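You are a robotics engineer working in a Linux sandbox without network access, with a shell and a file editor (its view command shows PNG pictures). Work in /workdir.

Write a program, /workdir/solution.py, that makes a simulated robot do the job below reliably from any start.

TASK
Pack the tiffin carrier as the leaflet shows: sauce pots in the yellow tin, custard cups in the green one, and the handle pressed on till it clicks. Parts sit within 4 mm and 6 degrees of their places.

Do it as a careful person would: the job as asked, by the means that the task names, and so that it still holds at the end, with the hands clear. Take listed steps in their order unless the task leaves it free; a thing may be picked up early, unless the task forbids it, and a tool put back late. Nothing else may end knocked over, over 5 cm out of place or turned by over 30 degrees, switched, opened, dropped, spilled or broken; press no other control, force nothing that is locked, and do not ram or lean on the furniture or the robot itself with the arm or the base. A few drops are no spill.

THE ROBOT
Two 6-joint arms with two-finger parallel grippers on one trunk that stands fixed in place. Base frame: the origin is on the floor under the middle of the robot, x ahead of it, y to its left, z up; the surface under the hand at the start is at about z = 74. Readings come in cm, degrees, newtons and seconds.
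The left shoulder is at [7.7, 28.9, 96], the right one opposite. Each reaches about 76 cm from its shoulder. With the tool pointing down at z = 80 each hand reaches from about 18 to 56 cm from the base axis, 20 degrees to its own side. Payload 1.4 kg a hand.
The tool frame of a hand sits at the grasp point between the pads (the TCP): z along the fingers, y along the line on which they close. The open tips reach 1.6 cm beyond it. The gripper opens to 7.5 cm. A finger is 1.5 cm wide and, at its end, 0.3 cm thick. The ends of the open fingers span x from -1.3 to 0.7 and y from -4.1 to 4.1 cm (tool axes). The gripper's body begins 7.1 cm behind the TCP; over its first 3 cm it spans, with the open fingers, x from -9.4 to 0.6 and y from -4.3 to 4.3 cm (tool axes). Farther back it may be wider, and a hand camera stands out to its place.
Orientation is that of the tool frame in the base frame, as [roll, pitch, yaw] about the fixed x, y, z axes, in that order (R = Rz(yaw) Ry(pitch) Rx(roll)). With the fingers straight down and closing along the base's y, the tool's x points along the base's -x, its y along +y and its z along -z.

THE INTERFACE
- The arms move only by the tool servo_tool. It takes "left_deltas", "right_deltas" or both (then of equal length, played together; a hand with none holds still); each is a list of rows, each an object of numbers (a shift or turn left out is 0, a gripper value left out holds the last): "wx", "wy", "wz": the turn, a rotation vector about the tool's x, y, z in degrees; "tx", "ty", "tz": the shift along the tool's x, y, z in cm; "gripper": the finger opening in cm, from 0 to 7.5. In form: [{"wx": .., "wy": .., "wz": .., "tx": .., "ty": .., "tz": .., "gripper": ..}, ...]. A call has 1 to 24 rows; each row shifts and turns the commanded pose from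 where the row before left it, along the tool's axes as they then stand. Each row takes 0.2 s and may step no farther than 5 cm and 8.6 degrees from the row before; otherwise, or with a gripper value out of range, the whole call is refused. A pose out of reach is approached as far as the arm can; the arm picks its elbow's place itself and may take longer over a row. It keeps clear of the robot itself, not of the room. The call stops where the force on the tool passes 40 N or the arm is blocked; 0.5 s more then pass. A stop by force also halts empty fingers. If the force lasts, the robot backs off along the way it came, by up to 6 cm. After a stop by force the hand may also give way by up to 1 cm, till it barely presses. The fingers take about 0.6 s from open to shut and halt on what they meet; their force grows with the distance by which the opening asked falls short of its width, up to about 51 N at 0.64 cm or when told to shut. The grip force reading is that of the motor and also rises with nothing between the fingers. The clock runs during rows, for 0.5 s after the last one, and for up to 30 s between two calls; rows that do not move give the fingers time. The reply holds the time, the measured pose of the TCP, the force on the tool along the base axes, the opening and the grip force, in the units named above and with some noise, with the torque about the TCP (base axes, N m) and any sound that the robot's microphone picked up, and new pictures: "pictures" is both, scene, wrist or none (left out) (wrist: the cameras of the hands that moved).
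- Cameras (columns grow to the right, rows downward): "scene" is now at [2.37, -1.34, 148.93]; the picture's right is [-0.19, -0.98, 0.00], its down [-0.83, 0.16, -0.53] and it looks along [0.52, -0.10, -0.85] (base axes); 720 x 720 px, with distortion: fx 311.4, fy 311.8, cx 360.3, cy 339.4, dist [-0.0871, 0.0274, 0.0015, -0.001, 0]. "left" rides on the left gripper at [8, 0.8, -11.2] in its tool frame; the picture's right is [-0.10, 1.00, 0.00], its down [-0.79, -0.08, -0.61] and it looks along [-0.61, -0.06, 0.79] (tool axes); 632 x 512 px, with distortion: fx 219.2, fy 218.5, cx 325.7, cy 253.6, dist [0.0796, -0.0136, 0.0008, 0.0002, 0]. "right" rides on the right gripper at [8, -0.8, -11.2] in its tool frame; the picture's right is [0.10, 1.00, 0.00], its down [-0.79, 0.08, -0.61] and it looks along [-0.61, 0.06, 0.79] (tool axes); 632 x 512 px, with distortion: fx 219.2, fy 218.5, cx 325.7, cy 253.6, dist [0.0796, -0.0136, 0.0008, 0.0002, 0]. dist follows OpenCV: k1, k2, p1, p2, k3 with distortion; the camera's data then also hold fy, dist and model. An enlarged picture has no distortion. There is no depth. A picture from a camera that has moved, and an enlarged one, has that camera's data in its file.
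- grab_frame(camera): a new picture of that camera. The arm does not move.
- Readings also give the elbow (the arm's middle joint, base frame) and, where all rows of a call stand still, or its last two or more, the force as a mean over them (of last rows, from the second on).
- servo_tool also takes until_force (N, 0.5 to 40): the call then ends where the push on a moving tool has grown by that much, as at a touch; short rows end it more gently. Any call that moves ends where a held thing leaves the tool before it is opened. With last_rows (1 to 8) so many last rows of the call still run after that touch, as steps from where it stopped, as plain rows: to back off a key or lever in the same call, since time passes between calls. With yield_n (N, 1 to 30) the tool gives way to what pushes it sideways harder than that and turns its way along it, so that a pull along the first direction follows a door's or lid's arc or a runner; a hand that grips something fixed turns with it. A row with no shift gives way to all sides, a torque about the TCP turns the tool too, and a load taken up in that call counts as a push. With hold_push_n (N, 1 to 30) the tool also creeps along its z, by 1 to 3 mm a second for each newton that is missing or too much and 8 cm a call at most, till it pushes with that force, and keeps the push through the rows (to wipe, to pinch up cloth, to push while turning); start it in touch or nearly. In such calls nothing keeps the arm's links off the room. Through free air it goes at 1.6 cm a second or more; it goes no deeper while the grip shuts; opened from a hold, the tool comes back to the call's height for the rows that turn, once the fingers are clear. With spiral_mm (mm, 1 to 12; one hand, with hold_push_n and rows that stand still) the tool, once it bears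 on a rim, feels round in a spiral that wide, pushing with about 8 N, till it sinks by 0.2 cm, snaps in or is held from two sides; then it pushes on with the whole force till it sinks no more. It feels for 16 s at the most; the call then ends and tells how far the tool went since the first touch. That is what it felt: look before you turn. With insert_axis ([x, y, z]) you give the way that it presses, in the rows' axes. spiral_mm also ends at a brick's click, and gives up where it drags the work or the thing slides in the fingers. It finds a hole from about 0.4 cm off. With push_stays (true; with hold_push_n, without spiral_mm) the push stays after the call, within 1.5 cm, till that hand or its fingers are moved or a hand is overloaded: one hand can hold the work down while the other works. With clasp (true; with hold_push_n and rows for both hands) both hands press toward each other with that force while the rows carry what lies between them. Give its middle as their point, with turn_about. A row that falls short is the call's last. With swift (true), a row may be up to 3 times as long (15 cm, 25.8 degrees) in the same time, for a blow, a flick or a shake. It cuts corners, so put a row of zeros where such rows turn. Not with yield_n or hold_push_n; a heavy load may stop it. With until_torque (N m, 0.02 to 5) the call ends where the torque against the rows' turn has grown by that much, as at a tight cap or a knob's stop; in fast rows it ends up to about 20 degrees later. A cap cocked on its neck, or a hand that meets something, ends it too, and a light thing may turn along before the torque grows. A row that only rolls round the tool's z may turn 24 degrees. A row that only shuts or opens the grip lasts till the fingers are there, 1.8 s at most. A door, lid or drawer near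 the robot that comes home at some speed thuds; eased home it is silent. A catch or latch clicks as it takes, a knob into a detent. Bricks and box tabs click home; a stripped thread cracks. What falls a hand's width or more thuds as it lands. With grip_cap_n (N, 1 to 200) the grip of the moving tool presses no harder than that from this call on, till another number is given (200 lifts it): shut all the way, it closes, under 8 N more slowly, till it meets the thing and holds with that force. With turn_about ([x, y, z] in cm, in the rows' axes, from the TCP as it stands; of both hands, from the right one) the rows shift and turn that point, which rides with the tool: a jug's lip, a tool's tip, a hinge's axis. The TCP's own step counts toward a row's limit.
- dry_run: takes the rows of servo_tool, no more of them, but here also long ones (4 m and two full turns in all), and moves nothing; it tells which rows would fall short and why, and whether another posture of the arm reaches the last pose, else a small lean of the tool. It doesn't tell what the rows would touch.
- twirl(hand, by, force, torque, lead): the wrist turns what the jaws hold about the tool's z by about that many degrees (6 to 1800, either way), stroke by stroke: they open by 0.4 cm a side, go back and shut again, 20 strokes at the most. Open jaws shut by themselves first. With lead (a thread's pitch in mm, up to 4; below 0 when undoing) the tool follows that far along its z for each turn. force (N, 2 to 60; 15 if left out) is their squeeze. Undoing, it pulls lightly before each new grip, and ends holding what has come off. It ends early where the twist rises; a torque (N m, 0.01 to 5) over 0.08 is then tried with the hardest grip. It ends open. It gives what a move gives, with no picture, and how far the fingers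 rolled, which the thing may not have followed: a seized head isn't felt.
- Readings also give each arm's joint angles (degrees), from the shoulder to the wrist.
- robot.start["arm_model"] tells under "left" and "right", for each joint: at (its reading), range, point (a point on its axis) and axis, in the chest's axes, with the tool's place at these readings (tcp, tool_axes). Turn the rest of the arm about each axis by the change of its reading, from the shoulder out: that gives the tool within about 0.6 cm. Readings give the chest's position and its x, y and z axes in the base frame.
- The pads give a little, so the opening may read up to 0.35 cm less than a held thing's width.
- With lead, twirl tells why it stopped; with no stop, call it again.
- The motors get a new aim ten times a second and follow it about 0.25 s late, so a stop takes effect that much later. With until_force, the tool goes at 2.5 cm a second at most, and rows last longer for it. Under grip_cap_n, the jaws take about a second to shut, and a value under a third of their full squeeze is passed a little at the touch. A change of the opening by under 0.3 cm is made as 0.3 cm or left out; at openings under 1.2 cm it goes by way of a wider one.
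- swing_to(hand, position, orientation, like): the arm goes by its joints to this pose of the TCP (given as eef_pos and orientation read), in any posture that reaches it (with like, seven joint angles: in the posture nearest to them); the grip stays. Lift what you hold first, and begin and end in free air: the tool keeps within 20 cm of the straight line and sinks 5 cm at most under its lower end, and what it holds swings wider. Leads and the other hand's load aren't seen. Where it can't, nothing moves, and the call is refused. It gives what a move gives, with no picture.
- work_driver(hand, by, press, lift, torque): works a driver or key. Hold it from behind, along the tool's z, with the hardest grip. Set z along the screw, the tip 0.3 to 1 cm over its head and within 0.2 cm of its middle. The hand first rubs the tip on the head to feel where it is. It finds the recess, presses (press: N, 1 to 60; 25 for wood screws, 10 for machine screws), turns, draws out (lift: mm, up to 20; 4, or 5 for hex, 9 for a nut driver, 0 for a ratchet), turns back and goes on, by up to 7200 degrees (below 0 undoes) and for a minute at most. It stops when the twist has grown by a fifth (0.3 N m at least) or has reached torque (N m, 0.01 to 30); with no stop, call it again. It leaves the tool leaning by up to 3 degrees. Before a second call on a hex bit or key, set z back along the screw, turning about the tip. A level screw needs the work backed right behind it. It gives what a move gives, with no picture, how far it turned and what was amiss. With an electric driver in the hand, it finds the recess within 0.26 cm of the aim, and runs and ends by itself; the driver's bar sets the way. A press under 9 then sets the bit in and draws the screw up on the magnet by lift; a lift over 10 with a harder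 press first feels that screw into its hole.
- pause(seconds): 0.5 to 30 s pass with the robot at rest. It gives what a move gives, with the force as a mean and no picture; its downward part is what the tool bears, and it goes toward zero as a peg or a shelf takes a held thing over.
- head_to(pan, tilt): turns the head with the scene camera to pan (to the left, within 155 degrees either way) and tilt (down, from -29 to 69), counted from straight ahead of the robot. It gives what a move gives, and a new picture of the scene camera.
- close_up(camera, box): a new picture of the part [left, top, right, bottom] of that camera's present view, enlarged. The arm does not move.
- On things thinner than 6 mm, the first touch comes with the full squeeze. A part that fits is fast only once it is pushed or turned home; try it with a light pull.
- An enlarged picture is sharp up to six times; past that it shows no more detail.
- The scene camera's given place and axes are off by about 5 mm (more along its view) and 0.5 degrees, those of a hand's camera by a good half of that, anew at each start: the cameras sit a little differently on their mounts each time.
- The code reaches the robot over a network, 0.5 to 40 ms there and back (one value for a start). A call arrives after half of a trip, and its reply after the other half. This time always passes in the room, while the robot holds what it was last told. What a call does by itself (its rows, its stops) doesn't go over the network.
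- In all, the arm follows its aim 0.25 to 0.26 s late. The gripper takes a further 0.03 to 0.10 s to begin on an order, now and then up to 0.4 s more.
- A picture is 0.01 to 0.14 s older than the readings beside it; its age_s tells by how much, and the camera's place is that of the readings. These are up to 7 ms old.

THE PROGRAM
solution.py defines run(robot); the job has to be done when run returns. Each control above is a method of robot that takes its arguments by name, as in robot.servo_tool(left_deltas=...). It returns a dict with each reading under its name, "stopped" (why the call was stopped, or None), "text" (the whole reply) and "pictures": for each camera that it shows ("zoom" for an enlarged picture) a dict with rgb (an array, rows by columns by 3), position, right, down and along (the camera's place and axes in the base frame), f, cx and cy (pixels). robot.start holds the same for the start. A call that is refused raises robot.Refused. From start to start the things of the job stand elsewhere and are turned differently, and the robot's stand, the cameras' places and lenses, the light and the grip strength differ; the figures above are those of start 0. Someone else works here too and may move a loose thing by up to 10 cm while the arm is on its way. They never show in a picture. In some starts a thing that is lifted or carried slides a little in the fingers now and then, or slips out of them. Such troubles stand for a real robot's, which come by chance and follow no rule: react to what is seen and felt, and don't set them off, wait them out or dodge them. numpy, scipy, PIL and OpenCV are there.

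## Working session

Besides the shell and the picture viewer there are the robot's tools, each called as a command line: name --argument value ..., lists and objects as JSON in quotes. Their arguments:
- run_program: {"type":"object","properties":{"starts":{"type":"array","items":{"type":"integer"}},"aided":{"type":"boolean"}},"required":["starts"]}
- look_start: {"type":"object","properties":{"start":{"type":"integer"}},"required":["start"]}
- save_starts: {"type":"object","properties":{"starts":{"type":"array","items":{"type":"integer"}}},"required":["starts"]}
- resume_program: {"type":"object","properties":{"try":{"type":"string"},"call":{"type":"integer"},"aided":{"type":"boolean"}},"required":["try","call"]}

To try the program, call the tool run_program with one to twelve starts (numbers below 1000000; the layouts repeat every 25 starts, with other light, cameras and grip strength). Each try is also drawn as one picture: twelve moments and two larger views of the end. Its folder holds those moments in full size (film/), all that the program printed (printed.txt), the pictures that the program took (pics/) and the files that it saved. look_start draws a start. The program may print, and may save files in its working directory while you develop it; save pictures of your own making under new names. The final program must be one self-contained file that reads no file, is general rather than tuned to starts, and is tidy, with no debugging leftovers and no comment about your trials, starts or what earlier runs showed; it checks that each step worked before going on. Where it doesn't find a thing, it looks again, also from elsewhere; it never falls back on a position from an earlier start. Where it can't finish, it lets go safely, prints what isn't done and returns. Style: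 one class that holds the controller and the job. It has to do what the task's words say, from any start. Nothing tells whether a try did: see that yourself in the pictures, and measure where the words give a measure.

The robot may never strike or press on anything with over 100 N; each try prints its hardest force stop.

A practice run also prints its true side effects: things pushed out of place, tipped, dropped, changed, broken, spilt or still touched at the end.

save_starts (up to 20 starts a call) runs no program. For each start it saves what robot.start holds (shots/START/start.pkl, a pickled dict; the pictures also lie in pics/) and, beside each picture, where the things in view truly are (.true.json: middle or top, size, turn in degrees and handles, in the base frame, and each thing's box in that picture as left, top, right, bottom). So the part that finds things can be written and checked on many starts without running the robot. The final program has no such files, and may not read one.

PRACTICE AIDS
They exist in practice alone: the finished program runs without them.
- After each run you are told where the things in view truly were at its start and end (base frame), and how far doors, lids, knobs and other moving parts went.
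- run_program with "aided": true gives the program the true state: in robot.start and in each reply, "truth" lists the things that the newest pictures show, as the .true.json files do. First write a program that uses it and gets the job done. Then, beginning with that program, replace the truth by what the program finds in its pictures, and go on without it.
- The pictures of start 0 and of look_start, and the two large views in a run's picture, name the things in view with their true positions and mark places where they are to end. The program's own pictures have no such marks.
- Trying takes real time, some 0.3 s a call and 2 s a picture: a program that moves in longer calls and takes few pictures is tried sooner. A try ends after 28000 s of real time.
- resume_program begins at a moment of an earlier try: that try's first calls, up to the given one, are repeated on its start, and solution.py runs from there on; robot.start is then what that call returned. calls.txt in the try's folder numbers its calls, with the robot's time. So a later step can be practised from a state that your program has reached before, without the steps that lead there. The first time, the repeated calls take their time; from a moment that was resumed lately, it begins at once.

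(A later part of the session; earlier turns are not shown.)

```bash
cd /workdir && cat src/5_seeing.py; cat dev/spy.py; cat dev/resume.py
```

```text
    # ------------------------------------------------------------ looking

    def close_up(self, camera, box):
        return self.robot.close_up(camera=camera, box=[int(edge) for edge in box])["pictures"]["zoom"]

    def camera_pose(self, camera):
        if camera in SIDE:
            return self.tool(camera) @ self.arms[camera]["mount"]
        return self.levelling @ picture_pose(self.lenses["scene"])

    def view(self, camera, points, margin):
        """A close-up that shows these world points and a margin around them."""
        lens, place = self.lenses[camera], self.camera_pose(camera)
        seen = apply(inv(place), points)
        size = np.array(lens["rgb"].shape[1::-1])
        uv = np.clip(pixels(lens, np.c_[np.clip(seen[:, :2] / seen[:, 2:], -1.4, 1.4), np.ones(len(seen))]), 0, size)
        span = uv.max(0) - uv.min(0) + 2 * margin * lens["f"] / np.median(seen[:, 2])
        half = size * np.clip((span / size).max(), 1 / 4 if camera in SIDE else 1 / 6, 0.95) / 2
        middle = np.clip((uv.min(0) + uv.max(0)) / 2, half, size - half)
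        return view_of(self.close_up(camera, np.r_[middle - half, middle + half]), camera, place)

    def table_view(self):
        """The whole table as the scene camera sees it."""
        corners = [[x, y, self.table + z] for x, z in ((19, 0), (74, 8), (55, 22)) for y in (-68, -10, 52)]
        uv = pixels(self.lenses["scene"], apply(inv(self.camera_pose("scene")), np.array(corners)))
        size = self.lenses["scene"]["rgb"].shape[1]
        low, high = np.maximum(uv.min(0), 0), np.minimum(uv.max(0), size - 1)
        side = int(high[1] - low[1])
        lefts = np.linspace(low[0], high[0] - side, math.ceil((high[0] - low[0]) / side))
        pictures = [self.close_up("scene", [left, low[1], left + side, low[1] + side]) for left in lefts]
        return view_of(stitch(pictures), "scene", self.camera_pose("scene"))

    def blockers(self, name):
        """Whatever may hide the named thing."""
        found = [(self.body(hand, self.reply[hand + "_opening"]), self.tool(hand)) for hand in SIDE]
        found += [(self.shapes["link"], link) for hand in SIDE for link in link_poses(hand, self.read_joints(hand))]
        found += [(self.model(other), place) for other, place in self.standing(name)]
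        if self.held and self.held["name"] != name:
            found.append((self.model(self.held["name"]), self.held_pose()))
        return found

    def exposure(self, hand, tool, name, place):
        """The share of a part's upper half that a hand's camera, at a tool pose, sees past the other things."""
        model, eye = self.model(name), (tool @ self.arms[hand]["mount"])[:3, 3]
        points = apply(place, model["cloud"][::len(model["cloud"]) // 24])
        points = points[points[:, 2] > apply(place, model["centre"])[2]]
        return np.mean(unhidden(eye, points, [(self.model(other), there) for other, there in self.standing(name)]))

    def held_pose(self):
        return self.tool(self.held["hand"]) @ self.held["hold"]

    def match(self, view, name, guess, spread, radius, tries=20):
        """The best fit of a thing within a radius of a guess: pose, quality and information."""
        return best_fit(view, self.model(name), guess, spread, radius, self.blockers(name), tries)

    def quality(self, view, name, place):
        """How well a thing fits the view at just this pose."""
        return fit(view, self.model(name), place, [0.003] * 3 + [0.03] * 3, self.blockers(name), (3, 3))[1]

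    def calibrate_camera(self, hand):
        """Finds how a hand's camera sits on its mount, from the outline of the fingers."""
        arm = self.arms[hand]
        for opening in (4.0, 6.0, 2.5):
            self.set_opening(hand, opening)
            fingers = finger_outline(self.reply[hand + "_opening"])
            view = view_of(self.close_up(hand, [205, 175, 445, 369]), hand, arm["mount"])
            start = slide(view, fingers, np.eye(4), 0.8)
            place, quality, _ = fit(view, fingers, np.eye(4), [0.3] * 3 + [0.2] * 3, start=start)
            if quality > 0.5:
                arm["mount"] = inv(place) @ arm["mount"]
                return

    def learn(self, hand, miss, information, point):
        """Updates a hand's joint errors from how far off it was seen to be at a world point (a Kalman step)."""
        arm, q = self.arms[hand], self.read_joints(hand)
        if arm["seen at"] is not None:
            moved = norm(q - arm["seen at"])
            drift = min(moved, 0.15) + min(0.012 * moved, 0.8)
            arm["covariance"] = arm["covariance"] + np.diag([drift] * 6 + [drift / 6] * 3) ** 2
        arm["seen at"] = q
        jacobian = np.c_[self.jacobian(hand, apply(inv(self.tool(hand)), point)), np.eye(6, 3)]
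        floor = np.diag([0.04] * 3 + [0.3] * 3) ** 2
        information = np.linalg.solve(np.eye(6) + information / 6 @ floor, information / 6)
        arm["covariance"] = inv(inv(arm["covariance"]) + jacobian.T @ information @ jacobian)
        arm["error"] = arm["error"] + arm["covariance"] @ jacobian.T @ information @ miss

    def sight(self, hand, name, radius, view=None):
        """Finds a standing thing with a hand's camera and learns from it where the hand truly is."""
        model, place = self.model(name), self.places[name]
        view = view or self.view(hand, apply(place, model["cloud"]), radius)
        seen, quality, information = self.match(view, name, place, [radius] * 3 + [2 * radius] * 3, radius)
        miss = change(seen, place, model["centre"])
        if quality < 0.5 or norm(miss[:3]) > 1.5 * radius:
            return False
        self.learn(hand, miss, information, apply(place, model["centre"]))
        return True

    def check_hold(self):
        """Measures how the held part lies in the fingers; the old measure stands unless a new one fits better."""
        hand, name = self.held["hand"], self.held["name"]
        if self.exposure(hand, self.tool(hand), name, self.held_pose()) < 0.5:
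            return
        view = self.view(hand, apply(self.held_pose(), self.model(name)["cloud"]), 2.0)
        seen = self.held_pose()
        quality = self.quality(view, name, seen) if self.held["measured"] else 0.0
        for enough, spread, radius in ((0.75, [0.7] * 3 + [5] * 3, 1.2), (0.6, [1.5] * 3 + [12] * 3, 2.5)):
            if quality < enough:
                slid = self.match(view, name, self.held_pose(), spread, radius)
                seen, quality = slid[:2] if slid[1] > quality + 0.08 else (seen, quality)
        if quality < 0.42:
            raise RuntimeError(f"the {name} does not lie in the fingers as it should")
        self.held.update(hold=inv(self.tool(hand)) @ seen, measured=True)

    def sight_held(self, view):
        """Finds the held part in a scene view and learns from it where the hand truly is."""
        name, expected = self.held["name"], self.held_pose()
        centre = self.model(name)["centre"]
        seen, quality, information = self.match(view, name, expected, [0.7] * 3 + [2] * 3, 1.2)
        if quality > 0.55:
            self.learn(self.held["hand"], change(expected, seen, centre), information, apply(expected, centre))
        return quality > 0.55

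    # ------------------------------------------------------------ surveying the table

    def on_plane(self, view, point, height):
        """Where the ray from the view's camera through a point meets a height above the table."""
        eye = view["camera"][:3, 3]
        return eye + (point - eye) * (self.table + height - eye[2]) / (point[..., 2:] - eye[2])

    def top_view(self, view):
        """The view laid out on the table's plane, with each pixel's colour against the table's."""
        grid = np.stack(np.meshgrid(np.arange(16, 82, CELL), np.arange(-80, 62, CELL), [self.table],
                                    indexing="ij"), -1)[:, :, 0]
        uv = pixels(view, apply(inv(view["camera"]), grid))
        shown = ((uv > 0) & (uv < view["image"].shape[1::-1])).all(-1)
        image = sample(view["image"], uv)
        middle = shown & (abs(grid[..., 0] - 46) < 16) & (abs(grid[..., 1] + 5) < 50)
        wood = np.median(image[middle if middle.any() else shown], axis=0)
        return {"grid": grid, "image": image, "wood": wood, "tint": self.tint(image, wood), "shown": shown}

    @staticmethod
    def tint(rgb, wood):
        """Red over green, green over blue and brightness, as logarithms and against the table's."""
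        ratio = np.log((rgb + 8) / (wood + 8))
        return np.stack([ratio[..., 0] - ratio[..., 1], ratio[..., 1] - ratio[..., 2], ratio.mean(-1)], -1)

    def unexplained(self, view, top):
        """The pixels of a top view that show none of the known things."""
        free = top["shown"].astype(np.uint8)
        for name, place in self.standing("peg board"):
            for piece in self.model(name)["pieces"]:
                cells = (self.on_plane(view, apply(place, piece), 0) - top["grid"][0, 0])[:, 1::-1] / CELL
                hull = cv2.convexHull(np.round(cells).astype(np.int32))
                cv2.fillConvexPoly(free, hull, 0)
                cv2.polylines(free, [hull], True, 0, 7)
        return free > 0

    def looks_like(self, view, top, name, place):
        """Whether the colour of a large round thing at a pose is that of the named one."""
        if name == "frame" and self.packed:
            return True
        height = 1.0 if name == "lid" else BASE_TOP
        points = apply(place, hoops(5.52, (2, 3, 4)) if name in TINS else hoops(4, [height]))
        points = points[in_sight(view, points, [(self.model(name), place)] + self.blockers(name))]
        if len(points) < 5:
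            return False
        rgb = sample(view["image"], pixels(view, apply(inv(view["camera"]), points))[None])[0]
        red, yellow, bright = np.median(self.tint(rgb, top["wood"]), axis=0)
        if name not in TINS:
            return red < -0.1 and bright > 0.2
        return name == ("yellow tin" if yellow > 0.27 and red > -0.3 else "green tin" if yellow > -0.12 else "blue tin")

    def resting_fit(self, view, name, guess, tries):
        """Fits a thing that stands on the table."""
        guess, spread = shift([*guess[:2, 3], self.table]) @ turn(Z, yaw(guess)), [1, 1, 0.05, 0.1, 0.1, 10]
        return self.match(view, name, guess, spread, 1.0, tries)[:2]

    def find_large(self, view, top, names):
        """Looks for the frame, the tins or the lid among the circles of their size in the top view."""
        tops = {"rice tin": 4.9, "tin": 4.9, "lid": 0.87}
        tops["frame"] = max([BASE_TOP] + [place[2, 3] + tops[KIND[name]] for name, place in self.packed.items()
                                          if KIND[name] in tops])
        free = cv2.dilate(self.unexplained(view, top).astype(np.uint8), np.ones((15, 15), np.uint8))
        for cell in peaks(circle_score(top["image"], 5.53 / CELL) * free, 5.53 / CELL, 7):
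            found = []
            for name in (name for name in names if name not in self.places):
                model, height = self.model(name), tops[KIND[name]]
                guess = shift(self.on_plane(view, top["grid"][cell], height) - Z * height)
                if name != "lid":
                    guess = max((guess @ turn(Z, angle) for angle in range(0, 360 if self.packed else 180, 4)),
                                key=lambda place: agreement(view, model, place))
                place, quality = self.resting_fit(view, name, guess, 1)
                if quality > 0.62 and self.looks_like(view, top, name, place):
                    found.append((quality, name, place))
            if found:
                _, name, place = max(found, key=lambda entry: entry[0])
                self.places[name] = place

    def find_small(self, view, top, name):
        """Looks by its colour for a pot or cup, which may stand either way up or lie on its side."""
        red, bright = top["tint"][..., 0], top["tint"][..., 2]
        colour = red > 0.15 if KIND[name] == "pot" else (red < -0.1) & (bright > 0.2) & ~self.wide_pale(view, top)
        colour = np.float32(colour & self.unexplained(view, top) & self.on_table(top))
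        score = cv2.GaussianBlur(colour, (0, 0), 8) - cv2.GaussianBlur(colour, (0, 0), 24)
        ways = [(0, 0), (0, 180)] + list(itertools.product(range(0, 360, 20), ON_ITS_SIDE[KIND[name]]))
        for cell in (cell for cell in peaks(score, 3 / CELL, 5) if score[cell] > 0.2):
            spot = self.on_plane(view, top["grid"][cell], 1.5) - 1.5 * Z
            near, least = self.view(view["name"], spot + hoops(3, (0, 3)), 1.5), 0.58
            for heading, tilt in ways:
                guess = resting(self.model(name), spot, heading, tilt)
                place, quality, _ = self.match(near, name, guess, [1, 1, 0.05, 1, 1, 10], 1.0, 2 if tilt else 8)
                if quality - 0.05 * bool(tilt) > least:
                    self.places[name], least = place, quality - 0.05 * bool(tilt)
                if least > 0.8:
                    break
            if name in self.places:
                return

    @staticmethod
    def templates(evidence, top, strokes, width, angles):
        """The likeliest poses on the table's plane of a figure, drawn in strokes of a width, in the evidence."""
        evidence, scores = cv2.resize(evidence.astype(np.float32), None, fx=0.5, fy=0.5), []
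        for angle in angles:
            figure = np.zeros((81, 81), np.float32)
            for stroke in strokes:
                cells = apply(turn(Z, angle), np.c_[stroke, np.zeros(len(stroke))])[:, 1::-1] / 0.3 + 40
                cv2.polylines(figure, [np.round(cells).astype(np.int32)], False, 1, round(width / 0.3))
            figure = cv2.GaussianBlur(figure, (0, 0), 1) - cv2.GaussianBlur(figure, (0, 0), 3 + width)
            scores.append(cv2.filter2D(evidence, -1, figure, borderType=cv2.BORDER_CONSTANT))
        best = np.argmax(scores, axis=0)
        return [shift(top["grid"][2 * row, 2 * column]) @ turn(Z, angles[best[row, column]])
                for row, column in peaks(np.max(scores, axis=0), 20, 4)]

    def on_table(self, top):
        return (top["grid"][..., :2] > self.table_edge + 0.5).all(-1) & (top["grid"][..., 1] < LEFTMOST)

    def find_handle(self, view, top):
        """Looks for the handle by its bright metal, lying on its side or standing."""
        pale, bright = (cv2.morphologyEx(channel, cv2.MORPH_TOPHAT, np.ones((15, 15), np.uint8))
                        for channel in (-top["tint"][..., 0], top["tint"][..., 2]))
        metal = np.clip(pale - 0.05, 0, 0.2) * np.clip(bright - 0.1, 0, 0.5) * (top["tint"][..., 0] < -0.1)
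        metal *= self.unexplained(view, top) & self.on_table(top) & ~self.wide_pale(view, top)
        strokes = [[(-7.7, 0), (7.7, 0)]] + [[(6.8 * s, 0), (6.8 * s, 1.3)] for s in (-1, 1)]
        strokes += [[(5.7 * s, 0), (5.7 * s, -2.8), (4.3 * s, -3.3)] for s in (-1, 1)]
        model, blockers, best = self.model("handle"), self.blockers("handle"), (None, 0.5)
        for spot in self.templates(metal, top, strokes, 0.6, range(0, 360, 5)):
            for flip, roll, height in ((0, 90, 1.0), (0, 90, 1.8), (180, 90, 1.4), (0, 0, 2.0)):
                bar = pose(spot[:3, :3], self.on_plane(view, spot[:3, 3], height + 0.4) - 0.4 * Z)
                guess = bar @ turn(Z, flip) @ turn(X, roll) @ shift(-1.5 * Z)
                start = slide(view, model, guess, 1.2, blockers)
                found = fit(view, model, guess, [1, 1, 0.5, 5, 5, 8], blockers, start=start)
                best = max(best, found[:2], key=lambda entry: entry[1])
        if best[0] is not None:
            self.places["handle"] = self.lying_fit(view["name"], best[0])[0]

    def lying_fit(self, camera, guess):
        """Fits the handle in a close-up; it may lean on other things but cannot reach below the table."""
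        model = self.model("handle")
        view = self.view(camera, apply(guess, model["cloud"]), 1.5)
        guesses = [changed(guess, np.r_[0, 0, 0, roll * guess[:3, 0]], model["centre"]) for roll in (0, -12, 12)]
        place, quality, _ = max((self.match(view, "handle", rolled, [1, 1, 0.3, 5, 5, 8], 1.0, 8)
                                 for rolled in guesses), key=lambda found: found[1])
        points = apply(place, model["cloud"])
        lowest = points[points[:, 2].argmin()]
        return shift(self.on_plane(view, lowest, max(lowest[2] - self.table, 0)) - lowest) @ place, quality

    def find_board(self, view, top):
        """Looks for the peg board, which is yellower and lighter than the table."""
        evidence = np.clip(top["tint"][..., 1] + 0.4 * top["tint"][..., 2], -0.1, 0.4) * (top["tint"][..., 0] > -0.15)
        evidence *= self.unexplained(view, top) & self.on_table(top)
        found = [self.resting_fit(view, "peg board", pose(spot[:3, :3], self.on_plane(view, spot[:3, 3], 1) - Z), 4)
                 for spot in self.templates(evidence, top, [[(-6.5, 0), (6.5, 0)]], 4.5, range(0, 180, 5))]
        place, quality = max(found, key=lambda entry: entry[1])
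        if quality > 0.62:
            self.places["peg board"] = place

    def wide_pale(self, view, top):
        """The pixels of wide pale surfaces that are none of the parts: the leaflet, the floor and the walls."""
        pale = (top["tint"][..., 0] < -0.15) & (top["tint"][..., 2] > 0.35) & self.unexplained(view, top)
        pale = cv2.morphologyEx(pale.astype(np.uint8), cv2.MORPH_CLOSE, np.ones((5, 5), np.uint8))
        _, labels, stats, _ = cv2.connectedComponentsWithStats(pale)
        wide = (stats[labels, cv2.CC_STAT_AREA] > 2500) & (labels > 0)
        return cv2.dilate(wide.astype(np.uint8), np.ones((5, 5))) > 0

    def find_room(self, view, top):
        """Finds the table's near and right edges, and the foot of the leaflet that stands behind the parts."""
        xs, ys = top["grid"][:, 0, 0], top["grid"][0, :, 1]
        inside = np.min([place[:2, 3] - 2 for _, place in self.standing()] + [[33, -52]], axis=0)
        profiles = np.median(top["tint"][:, abs(ys + 10) < 55], axis=1), np.median(top["tint"][xs > 32], axis=0)
        for axis, (along, tint) in enumerate(zip((xs[:-6], ys[:-6]), profiles)):
            step = abs(tint[:-6] - tint[6:]) @ [2, 2, 1]
            self.table_edge[axis] = along[(step > 0.25) & (along < inside[axis])].max(initial=along[0])
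        pale = self.wide_pale(view, top) & (top["grid"][..., 0] > 55) & self.on_table(top)
        feet = np.array([top["grid"][pale[:, column].argmax(), column] for column in range(0, pale.shape[1], 7)
                         if pale[:, column].any()]).reshape(-1, 3)
        self.backdrop = np.vstack([feet + [0.3 * z, 0, z] for z in np.arange(0, 26, 1.5)])

    def level(self):
        """Takes the tilt out of the scene camera's pose and finds the table's height, from the standing parts."""
        found = []
        for name in ("frame", *TINS):
            if name in self.places:
                view = self.view("scene", apply(self.places[name], self.model(name)["cloud"]), 1.0)
                place, quality, _ = self.match(view, name, self.places[name], [1.5] * 3 + [1] * 3, 1.0)
                if quality > 0.7:
                    found.append(place)
        if len(found) > 1:
            up = unit(np.median([place[:3, 2] for place in found], axis=0))
            eye = self.camera_pose("scene")[:3, 3]
            self.levelling = shift(eye) @ turn(np.cross(up, Z), math.degrees(1)) @ shift(-eye)
            self.table = np.median([(self.levelling @ place)[2, 3] for place in found])

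    def detect(self, view):
        """Looks in a view for the things whose places are not known."""
        top = self.top_view(view)
        large = [name for name in self.missing() if name in ("frame", *TINS, "lid")]
        if large:
            self.find_large(view, top, large)
        if not len(self.backdrop):
            self.find_room(view, top)
        for name in self.missing():
            if KIND[name] in HOLDER:
                self.find_small(view, top, name)
        if "handle" in self.missing():
            self.find_handle(view, top)
        if "peg board" in self.missing():
            self.find_board(view, top)

    def missing(self):
        return [name for name in KIND if name not in self.places and name not in self.packed]

"""Debug wrapper: logs what the packer does, compares with the truth, keeps overlays."""
from dbg import *
import traceback, os
class Rob:
    def __init__(s,robot): s.robot=robot;s.start=robot.start;s.Refused=robot.Refused;s.truth=robot.start.get('truth',[]);s.n=0
    def __getattr__(s,k):
        f=getattr(s.robot,k)
        def g(**kw):
            r=f(**kw);s.n+=1
            if r.get('truth'): s.truth=r['truth']
            for l in r['text'].split('\n'):
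                if any(w in l.lower() for w in('sound','click','thud','hear','out of reach')): LOG('   TEXT',l[:200])
            return r
        return g
F=[None]
def LOG(*a):
    if F[0] is None: F[0]=open('log.txt','w')
    print(*a,file=F[0],flush=True)
def rel(name,truth):
    f=[x for x in truth if x['name']=='carrier frame']
    if not f: return ''
    F=np.linalg.inv(t.shift([*f[0]['centre'][:2],74])@t.turn(t.Z,f[0]['yaw']))
    return [(t.apply(F,np.array(x['centre'])).round(2).tolist(),x['tilt']) for x in truth if x['name']==TRUE.get(name,name) and np.linalg.norm(t.apply(F,np.array(x['centre']))[:2])<8]
class Spy(t.TiffinPacker):
    def __init__(s,robot):
        super().__init__(Rob(robot));s.k=0;s.keep=[]
    def L(s,*a): LOG('%3d %5.0fs'%(s.robot.n,s.reply['clock']),*a)
    def match(s,view,name,guess,spread,radius,tries=20):
        o=super().match(view,name,guess,spread,radius,tries)
        if getattr(s,'quiet',None) is not None: s.quiet.append((t.lean(o[0]),float(o[1])));return o
        if tries<20 and view['image'].shape[1]>900: return o
        s.note(view,name,guess,o)
        if o[1]<.55:
            import gzip;lite=lambda m:{k:v for k,v in m.items() if k in('solids','bowls','centre','size')}
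            pickle.dump((dict(image=cv2.imencode('.png',view['image'].round().astype(np.uint8))[1],**{k:view[k] for k in('camera','f','cx','cy')}),name,s.model(name),guess,spread,radius,[(lite(m),p) for m,p in s.blockers(name)],o),gzip.open('m%03d.pkz'%s.k,'wb',1))
        return o
    def note(s,view,name,guess,o):
        s.k+=1;cam='scene' if view['camera'][2,3]>140 else 'hand'
        s.L('  fit#%d %s %s q%.2f d'%(s.k,cam,name,o[1]),t.change(guess,o[0],s.model(name)['centre']).round(2),versus(s,name,o[0],s.robot.truth)[len(name):] if cam=='scene' else '')
        bl=s.blockers(name)
        cv2.imwrite('f%03d.jpg'%s.k,overlay(view,[(s.model(name),o[0],bl,(255,0,255))])[...,::-1])
        if name.split()[-1] in getattr(s,'KEEP',()): pickle.dump((dict(image=cv2.imencode('.png',view['image'].round().astype(np.uint8))[1],**{k:view[k] for k in('camera','f','cx','cy')}),name,guess,o,[(None,p) for m,p in bl],s.robot.truth),open('f%03d.pkl'%s.k,'wb'))
    def refit_frame(s,view):
        b=s.places['frame'];o=super().refit_frame(view)
        if s.held and s.places['frame'] is not b: s.L('  FRAME MOVED',t.change(b,s.places['frame']).round(2))
        return o
    def wiggle(s,goal):
        n=s.robot.n;super().wiggle(goal);s.L('WIGGLE',s.held['name'],s.robot.n-n-1)
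    def misses(s,slot):
        o=super().misses(slot);s.L('  MISS',o[0].round(2),o[1].round(2),'z %.1f'%slot[2,3]);return o
    def find_small(s,view,top,name):
        s.quiet=[];super().find_small(view,top,name);qs,s.quiet=s.quiet,None
        if name in s.places:
            w=s.places[name];s.k+=1;c=t.apply(w,s.model(name)['centre']);g=min([x for x in s.robot.truth if x['name']==TRUE[name]],key=lambda x:np.linalg.norm(c-x['centre']),default=None)
            s.L('SMALL#%d'%s.k,name,c.round(1),'lean %.0f'%t.lean(w),'best q by stance',[max([round(q,2) for l,q in qs if a<=l<b],default=0) for a,b in((0,40),(40,140),(140,181))],'true',g and (g['centre'],g['tilt']))
            u,v=t.pixels(view,t.apply(t.inv(view['camera']),c[None]))[0].astype(int);im=overlay(view,[(s.model(name),w,s.blockers(name),(255,0,255))],4)
            cv2.imwrite('f%03d.jpg'%s.k,im[max(4*v-180,0):4*v+180,max(4*u-180,0):4*u+180,::-1])
    def report(s,e): s.L('TROUBLE',e);s.dump('trouble')
    def follow(s,hand,path,**o):
        a=s.arms[hand];b=(a['aim'].copy(),a['way'].copy(),s.read_joints(hand))
        try: super().follow(hand,path,**o)
        finally: s.keep.append((s.robot.n,hand,s.held and s.held['name'],len(path),b,np.array(path),(a['aim'].copy(),a['way'].copy(),s.read_joints(hand))))
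    def learn(s,hand,*a):
        super().learn(hand,*a);s.L('     err',hand[0],s.arms[hand]['error'].round(1))
    def settle(s,hand,end,tol,*a):
        n=s.robot.n;b=t.change(s.tool(hand),end);super().settle(hand,end,tol,*a);s.L('  settle',s.robot.n-n,'from',b.round(2),'to',t.change(s.tool(hand),end).round(2),'fr',s.arms[hand]['friction'].round(1))
    def go_straight(s,hand,end,step=1.0,**o):
        super().go_straight(hand,end,step,**o)
        if step!=1.5: s.L('  straight rest',t.change(s.tool(hand),end).round(2),'open',s.reply[hand+'_opening'],'grip',s.reply[hand+'_finger_force'])
    def travel(s,hand,end,*a):
        t0=time.time();super().travel(hand,end,*a);s.L('  travel',hand,end[:3,3].round(1),'rest',t.change(s.tool(hand),end).round(1),'q',s.read_joints(hand).round(0))
    def dump(s,tag,*extra):
        d={k:v for k,v in s.__dict__.items() if k not in('robot','shapes','bodies','keep')};d['reply']={k:v for k,v in s.reply.items() if k!='pictures'}
        d['lenses']={k:dict(v,rgb=np.zeros_like(v['rgb'][...,:1],dtype=bool)) for k,v in s.lenses.items()}
        import gzip;pickle.dump((d,extra),gzip.open('s%03d_%s.pkz'%(s.robot.n,tag.replace(' ','_')),'wb'))
    def plan(s,name,goals):
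        s.dump(name,name,goals);t0=time.process_time();o=super().plan(name,goals);tool=o[2]['place']@o[1]['tool']
        s.L('PLAN',name,o[0],'grasp',o[1]['tool'][:3,3].round(1),'lean %.0f'%(180-t.lean(tool)),'direct' if o[3] is goals else 'relay',o[3][0][:3,3].round(1),'yaw %.0f'%t.yaw(o[3][0]),'cost %.1f %.1fs'%(o[2]['cost'],time.process_time()-t0));return o
    def survey(s):
        super().survey();s.L('SURVEY missing',s.missing(),'table %.2f'%s.table,'; '.join(versus(s,n,w,s.robot.truth) for n,w in s.standing() if n in('frame','handle')))
    def find_in_frame(s,view,name):
        o=super().find_in_frame(view,name);s.lean=None if o is None else t.lean(s.packed[name]);return o
    def verify(s,view,name):
        super().verify(view,name)
        s.L('PACKED' if name in s.packed else 'NOT PACKED',name,t.change(np.eye(4),s.packed[name] if name in s.packed else t.inv(s.places['frame'])@s.places.get(name,s.places['frame']))[:3].round(2),'lean %.1f'%s.lean,'true',rel(name,s.robot.truth))
    def aim(s,hand,aims,**o):
        super().aim(hand,aims,**o)
        if getattr(s,'pressing',0): s.L('  push',s.tool(hand)[:3,3].round(2),'lead',(s.arms[hand]['aim']-s.read_joints(hand)).round(1),'F',s.reply[hand+'_contact_force'],s.reply[hand+'_wrist_torque'])
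    def press(s):
        s.dump('press');s.L('PRESS');s.pressing=1
        try: super().press()
        finally: s.pressing=0
    def search(s,name): s.L('SEARCH',name);s.dump('search');super().search(name)
def run(robot,cls=Spy):
    p=cls(robot)
    try: p.run()
    except Exception: LOG(traceback.format_exc());print(traceback.format_exc()[-300:])
    pickle.dump(p.keep,open('moves.pkl','wb'));print('packed',len(p.packed))
"""Resume harness: Spy with the state of an earlier try."""
from spy import *
import gzip
def load(robot,f,cls=Spy):
    class R:
        start=pickle.load(open('/workdir/shots/4/start.pkl','rb'));Refused=robot.Refused
    p=cls(R);d,extra=pickle.load(gzip.open(f));p.__dict__.update(d)
    p.robot=Rob(robot);p.robot.n=int(os.path.basename(f)[1:4]);p.k=0
    p.reply=dict(p.reply,**{k:v for k,v in robot.start.items()})
    p.book('handle',p.packed.get('handle'))if 'handle' not in p.places else (lambda h:(p.book('handle',None),p.places.__setitem__('handle',h)))(p.places['handle'])
    return p
def go(robot,f,fn,cls=Spy):
    p=load(robot,f,cls)
    try: fn(p)
    except Exception: LOG(traceback.format_exc());print(traceback.format_exc()[-400:])
    pickle.dump(p.keep,open('moves.pkl','wb'))
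```

```bash
cd /workdir && ./ctx 038_start60 459 540 | grep -v 'fit#' | grep -v ' err ' | cut -c1-200; cat sm ctx; ls runs/038_start60 | head -30
```

```text
459 537s PACKED lid [-0.18 -0.13 14.12] lean 0.0 true [([0.14, 0.14, 15.7], 0)]
459 537s PLAN handle right grasp [-0.5 1.1 4.9] lean 25 direct [37.7 0.6 90.1] yaw 134 cost 3.6 3.5s
462 549s travel right [56.9 -24.6 81.1] rest [-0. -0.1 -0.2 0.6 0.3 -0.9] q [4. 54. 63. 45. 74. -30.]
464 551s settle 1 from [0.07 0.12 -2.46 0.59 0.55 -0.68] to [0.04 -0.01 0.13 0.34 -0.23 -0.17]
466 552s straight rest [-0.08 0.07 -0.12 -0.2 0.21 0.27] open 3.18 grip 0.1
468 553s settle 1 from [-0.06 -0.08 -0.55 -0.15 0.29 0.09] to [-0. 0.02 -0.16 0.3 0.11 -0.08]
470 556s straight rest [0.37 0.1 0.62 0.13 -1. -0.19] open 1.85 grip 57.9
473 565s travel right [37. -0.7 97.6] rest [0.3 0.1 0.2 0.2 -0.9 -0.4] q [33. 7. 150. -55. 48. -93.]
476 565s MISS [0.47 0.3 0.55] [0.57 0.39 0.49] z 18.9
477 567s settle 1 from [0.46 0.34 0.51 0.18 -0.59 -0.6 ] to [0.08 0.07 -0.17 -0.42 0.53 -0.63]
480 567s MISS [-0.05 0.03 -0.12] [0.05 0.12 -0.16] z 18.9
483 567s MISS [-0.06 0.02 -0.93] [0.04 0.12 -0.98] z 18.1
489 574s settle 6 from [-0.03 0.1 -0.95 -0.24 -0.07 -0.61] to [-0.24 -0.02 -0.06 -0. -2.03 0.31]
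492 574s MISS [0.04 -0.15 0.11] [0.03 -0.16 -0.2 ] z 18.1
498 581s settle 6 from [-0.14 -0.16 -0.06 0.08 -2.02 0.05] to [0.06 0.01 -0. 0.92 0.86 -0.4 ]
501 581s MISS [-0.02 0.01 -0.15] [0.05 0.08 0.14] z 18.1
502 584s straight rest [-0.1 -0.02 -0.82 -0.94 1.36 0.17] open 1.85 grip 57.6
503 586s straight rest [0.08 -0.03 -0.33 -0.29 0.76 0.02] open 1.85 grip 57.8
504 588s straight rest [-0.12 -0.11 -0.15 -0.33 -0.39 -0.71] open 1.85 grip 58.1
505 590s straight rest [-0.04 -0.17 0.3 0.53 0.01 0.55] open 1.85 grip 58.3
506 591s WIGGLE handle 4
509 591s MISS [-0.09 -0.02 -0.24] [-0.01 0.06 -0.13] z 16.5
511 596s straight rest [-0.24 -0.12 -0.77 -0.81 1.02 0.26] open 3.18 grip 0.1
 TEXT heard: thud
513 607s travel right [20.7 -46. 107.3] rest [0.1 -0.3 0. -0.2 0.3 -0.7] q [-45. -15. 95. 82. 89. -1.]
515 607s SURVEY missing [] table 73.74 frame [-0.1 -0.4 2.2] -0
516 607s TROUBLE the handle is not in the carrier
519 607s SURVEY missing [] table 73.74 frame [-0.1 -0.4 -0.2] -0; handle [-0.4 -0.5 -0.2] -1
520 607s PACKED lid [-0.19 -0.13 14.12] lean 0.0 true [([0.07, 0.07, 15.7], 0)]
520 607s PLAN handle right grasp [-0.7 -1. 4.8] lean 45 relay [44.6 -44.9 74.5] yaw 180 cost 4.1 3.4s
523 635s travel right [42.4 -11.8 79.3] rest [-0.1 -0.2 -0.4 0.3 -0. -0. ] q [24. 24. 131. -18. 79. -13.]
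525 636s settle 1 from [-0.29 -0. -2.5 0.96 0.43 0.53] to [0.1 0.07 0.04 0.28 0.23 0.1 ]
527 638s straight rest [-0.18 -0.06 -0.01 -0.4 -0.02 0.09] open 2.55 grip 0.0
529 639s settle 1 from [-0.23 -0.04 -0.47 -0.32 0.19 0.06] to [-0.08 -0.01 -0.1 -0.41 -0.14 -0.02]
531 642s straight rest [0.22 0.08 0.12 0.08 -0.32 -0.04] open 1.85 grip 58.2
533 647s travel right [44.2 -40.2 78.9] rest [-0.1 -0. 0.2 0.2 -0.5 -0.3] q [-19. 25. 134. -21. 74. -13.]
536 650s settle 2 from [-0.06 -0.02 -2. 0.16 -0.55 -0.34] to [0.03 -0. -0.07 0.04 0.37 0.01]
537 651s straight rest [-0.05 0.06 -0.08 0.11 0.16 -0.01] open 1.85 grip 58.7
539 654s straight rest [-0.54 0.27 -0.61 0.74 1.58 0.02] open 3.15 grip 0.0
#!/bin/sh
# sm RUNNUMBER : summary of troubles
for d in runs/$1_start*; do echo "== $d $(grep -c ' PLAN' $d/log.txt) plans $(tail -1 $d/log.txt | cut -c1-11) $(tail -2 $d/printed.txt | head -1)"; grep "NOT PACKED\|TROUBLE\|heard\|SEARCH\|Trace\|Error" $d/log.txt | cut -c1-150 | head -${2:-14}; done
#!/bin/sh
# ctx RUNDIR FROM TO : log lines between two call numbers
awk -v a=$2 -v b=$3 '($1+0>=a && $1+0<=b) || (/TEXT/ && p) {print; p=1; next} {p=0}' runs/$1/log.txt | grep -v "err [rl]" | sed 's/  */ /g; s/\[ /[/g; s/ fr \[.*//' | cut -c1-140
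calls.txt
f001.jpg
f002.jpg
f003.jpg
f004.jpg
f005.jpg
f006.jpg
f007.jpg
f008.jpg
f009.jpg
f010.jpg
f011.jpg
f012.jpg
f013.jpg
f014.jpg
f015.jpg
f016.jpg
f017.jpg
f018.jpg
f019.jpg
f020.jpg
f021.jpg
f022.jpg
f023.jpg
f024.jpg
f025.jpg
f026.jpg
f027.jpg
f028.jpg
f029.jpg
```

```bash
cd /workdir && ./ctx 038_start58 567 700 | grep -v 'fit#' | grep -v ' err ' | cut -c1-200
```

```text
567 641s PACKED lid [-0.06 -0.14 14.12] lean 0.1 true [([0.05, 0.08, 15.7], 0)]
567 641s PLAN handle right grasp [-0.5 1.1 5.1] lean 34 direct [41.4 -7.6 90.2] yaw 122 cost 8.6 5.9s
570 661s travel right [56.9 -36. 80.8] rest [0.1 0.7 -0.2 -0.5 -0.2 0.1] q [-11. 38. 98. 5. 91. 37.]
572 662s settle 1 from [-0.22 0.86 -2.17 -0.56 0. 0.26] to [-0.02 -0.2 -0.01 -0.14 0.04 -0.27]
574 664s straight rest [-0.14 0.13 -0.19 0.26 0.36 0.18] open 3.19 grip 0.0
576 665s settle 1 from [-0.15 0.03 -0.59 0.19 0.35 0.08] to [0.01 0.08 -0.16 -0.02 -0.02 0.4 ]
578 668s straight rest [0.65 -0.05 1.03 -0.33 -1.61 0.06] open 1.87 grip 55.5
581 679s travel right [40.6 -8.7 98. ] rest [-0.6 0.1 -1. -0.5 1.4 0.5] q [21. -11. 150. -32. 49. -95.]
584 679s MISS [-0.71 0.4 -1.17] [-0.85 0.31 -1.03] z 18.9
586 682s settle 2 from [-0.56 0.4 -1.05 -0.61 2.23 0.71] to [0.01 -0.06 -0.12 -0.39 0.54 0.04]
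589 682s MISS [-0.02 -0.09 -0.01] [-0.02 -0.09 -0.04] z 18.9
592 682s MISS [-0.02 -0.08 -0.8 ] [-0.02 -0.09 -0.83] z 18.1
598 689s settle 6 from [-0.01 -0.07 -0.81 -0.2 0.09 0.04] to [0.18 -0.09 -0.06 1.58 0.83 -0.55]
601 689s MISS [0.08 0.03 -0.21] [0.18 0.1 0.18] z 18.1
607 696s settle 6 from [0.19 -0.07 -0.03 1.58 0.78 -0.54] to [0.19 -0.09 0.26 1.63 0.2 -0.36]
610 696s MISS [0.15 0.04 0.09] [0.22 0.09 0.43] z 18.1
616 702s settle 6 from [0.19 -0.08 0.23 1.62 0.19 -0.4 ] to [-0.04 -0.05 -0.07 1.15 -0.09 0.28]
619 702s MISS [0.02 0.01 -0.17] [-0.01 -0.01 0.04] z 18.1
620 705s straight rest [-0.27 -0.23 -1.02 -0.34 1.41 -0.23] open 1.87 grip 56.0
621 707s straight rest [-0.01 -0.08 -0.28 -0.34 1.46 0.04] open 1.87 grip 56.0
622 709s straight rest [-0.18 -0.01 0.01 -0.11 -0.4 -0.5 ] open 1.87 grip 56.1
623 711s straight rest [-0.06 -0.06 -0.06 0.04 0.11 0.96] open 1.85 grip 56.4
624 713s straight rest [0.08 0.04 0.19 0.25 -0.1 -1.16] open 1.87 grip 55.5
625 714s WIGGLE handle 5
628 714s MISS [0.05 -0.01 -0.08] [-0.05 -0.07 -0.03] z 16.5
 TEXT heard: thud
630 719s straight rest [-0.28 -0.39 -0.91 -0.82 2.02 -0.53] open 3.15 grip 0.0
632 729s travel right [21. -43.9 106.9] rest [0.8 -1.4 0.2 -1.7 -1.9 -1.1] q [-44. -15. 95. 85. 90. 0.]
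634 729s SURVEY missing [] table 73.83 frame [-0.1 0. 2.2] -0
635 729s TROUBLE the handle is not in the carrier
638 729s SURVEY missing [] table 73.83 frame [-0.1 0. -0.1] -0; handle [2.1 2.7 -0.9] -0
639 729s PACKED lid [-0.09 -0.07 14.12] lean 0.1 true [([0.14, 0.03, 15.7], 0)]
639 729s TROUBLE no grasp brings the handle to its place
641 729s SURVEY missing [] table 73.83 frame [-1.3 -0.8 -2.2] 0
642 729s TROUBLE the handle is not in the carrier
645 729s SURVEY missing [] table 73.83 frame [-0.1 0. -0.1] 0; handle [1.3 0.8 1. ] -0
646 729s PACKED lid [-0.09 -0.07 14.12] lean 0.1 true [([0.14, 0.03, 15.7], 0)]
646 729s PLAN handle right grasp [-0.2 -0.9 5.3] lean 61 direct [41.4 -7.6 90.2] yaw 122 cost 10.3 0.5s
649 773s travel right [36.3 -16.6 81.5] rest [-0.6 0.5 -0.3 0.3 1.8 1.2] q [-5. 26. 147. -34. 35. 40.]
650 773s TROUBLE the handle is not where it was
652 780s travel right [21. -43.9 106.9] rest [0.2 -0.7 -0.1 -0.9 -0.5 -1.6] q [-44. -14. 94. 83. 90. -1.]
655 780s SURVEY missing [] table 73.83 frame [-0.1 0. -0.1] 0; handle [2.2 2.8 -0.9] 1
656 780s PACKED lid [-0.09 -0.07 14.12] lean 0.1 true [([0.14, 0.03, 15.7], 0)]
656 780s TROUBLE no grasp brings the handle to its place
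658 780s SURVEY missing [] table 73.83 frame [-1.3 -0.8 -2.2] 0
659 780s TROUBLE the handle is not in the carrier
662 780s SURVEY missing [] table 73.83 frame [-0.1 0. -0.1] 0; handle [2.4 2.7 -0.9] -1
663 780s PACKED lid [-0.09 -0.07 14.12] lean 0.1 true [([0.14, 0.03, 15.7], 0)]
663 780s TROUBLE no grasp brings the handle to its place
665 780s SURVEY missing [] table 73.83 frame [-1.1 -0.8 -2.2] 0
666 780s TROUBLE the handle is not in the carrier
669 780s SURVEY missing [] table 73.83 frame [-0.1 0. -0.1] 0; handle [2.4 2.7 -0.9] -1
670 780s PACKED lid [-0.09 -0.07 14.12] lean 0.1 true [([0.14, 0.03, 15.7], 0)]
670 780s TROUBLE no grasp brings the handle to its place
672 780s SURVEY missing [] table 73.83 frame [-1.1 -0.8 -2.2] 0
673 780s TROUBLE the handle is not in the carrier
```

```bash
cd /workdir && cat /tmp/st3.py; cat dev/g3.py; cat dev/dbg.py | head -50; ls runs | tail -40
```

```text
import re,glob,collections,numpy as np,sys
np.set_printoptions(precision=2,suppress=True,linewidth=200)
T=collections.defaultdict(list);L=collections.defaultdict(list)
for f in sorted(sum([glob.glob('/workdir/runs/%s_start*/log.txt'%a) for a in sys.argv[1:]],[])):
    name=None;prev=0;took=False
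    for l in open(f):
        m=re.search(r'PLAN (.*?) (left|right) grasp (\[.*?\]) lean (\d+) (\w+)',l)
        if m: name=m[1].split()[-1] if 'blue' not in m[1] else 'rice';took=False;info=(f[14:25],m[2][0],m[3],m[5])
        if 'PRESS' in l: name=None
        m=re.search(r'straight rest \[(.*?)\] open ([\d.]+) grip ([\d.]+)',l)
        if m and name:
            r=np.array(m[1].split(),float);g=float(m[3])
            if g>3 and not took: T[name].append(r[2]);took=True
            elif g<1 and took:
                L[name].append(r[2]);
                if name=='handle' and info[3]=='direct': print(info,'take %.2f'%T[name][-1],'back',r)
                name=None
for k in T: print(k,'take z %.2f sd %.2f'%(np.mean(T[k]),np.std(T[k])),'| let go z %.2f sd %.2f'%(np.mean(L[k]),np.std(L[k])),len(L[k]))
from dbg import *
import sys
p,(name,goals)=state(sys.argv[1])
print('daring',p.daring,'frame',p.places['frame'][:3,3],t.yaw(p.places['frame']),'handle',p.places['handle'].round(2))
hand=sys.argv[2] if len(sys.argv)>2 else 'right'
cloud=p.cloud(name)
for roll in (-90,-80,-70,-60,-50,50,60,70,80,90,105):
  for tilt in (0,15,30):
    g=t.handle_grasp(roll,tilt);s=''
    for tag,pl in (('take',p.places[name]),('leave',goals[0])):
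      for a in (0,180):
        place=pl@t.turn(t.Z,a);tool=place@g['tool']
        if tool[2,2]>-.1: continue
        q=p.joints(hand,tool)
        if q is None: continue
        body=p.body(hand,3.2)
        s+=' | %s z%.2f q%s st%.1f floor%.2f gap%.2f c%.1f'%(tag,tool[2,2],q.round(0).astype(int).tolist(),p.strain(hand,tool),p.room_gaps(body,tool)[0],t.gap(body,tool,cloud),p.access(hand,name,place,g,cloud)['cost'])
    if 'take' in s and 'leave' in s: print(roll,tilt,s)
import sys,pickle,time; sys.path.insert(0,'/workdir'); sys.path.insert(0,'/workdir/dev')
import tiffin as t, numpy as np, cv2
from vis import sheet
np.set_printoptions(precision=2,suppress=True,linewidth=200)
TRUE={'frame':'carrier frame','first pot':'sauce pot','second pot':'sauce pot','first cup':'custard cup','second cup':'custard cup','lid':'cream lid','handle':'carrier handle'}
def overlay(view,items,scale=1.0):
    im=cv2.resize(view['image'].clip(0,255).astype(np.uint8),None,fx=scale,fy=scale,interpolation=cv2.INTER_AREA if scale<1 else cv2.INTER_CUBIC)
    for model,place,bl,col in items:
        _,uv,_,_=t.outline(view,model,place,bl)
        for p in (uv+.5)*scale-.5: cv2.circle(im,(int(p[0]*8),int(p[1]*8)),7,col,-1,cv2.LINE_AA,3)
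    return im
def versus(p,name,place,truth):
    c=t.apply(place,p.model(name)['centre']);g=[x for x in truth if x['name']==TRUE.get(name,name)]
    if not g: return '%s %s -'%(name,c.round(1))
    g=min(g,key=lambda x:np.linalg.norm(c-x['centre']))
    return '%s %s'%(name,(c-g['centre']).round(1))+(' %.0f'%((t.yaw(place)-g['yaw']+90)%180-90) if len(p.model(name)['turns'])==2 else '')
import json
def loadpic(f):
    d=json.load(open(f[:-4]+'.json'));d['rgb']=cv2.imread(f)[...,::-1].copy();return d

def state(f):
    import gzip
    class R: start=pickle.load(open('/workdir/shots/4/start.pkl','rb'))
    p=t.TiffinPacker(R);d,extra=pickle.load(gzip.open(f));p.__dict__.update(d);p.book('none',None);return p,extra
025_start5
025_start6
025_start8
025_start9
026_start10
026_start11
026_start12
026_start4
026_start6
026_start9
027_start31
027_start35
027_start37
027_start4
028_start28
028_start29
029_start29
029_start33
029_start4
029_start54
029_start56
029_start62
030_start29
031_start29
032_start29
033_start29
034_start29
035_start25
035_start26
035_start27
035_start30
035_start79
035_start81
036_start79
038_start53
038_start57
038_start58
038_start59
038_start60
038_start61
```

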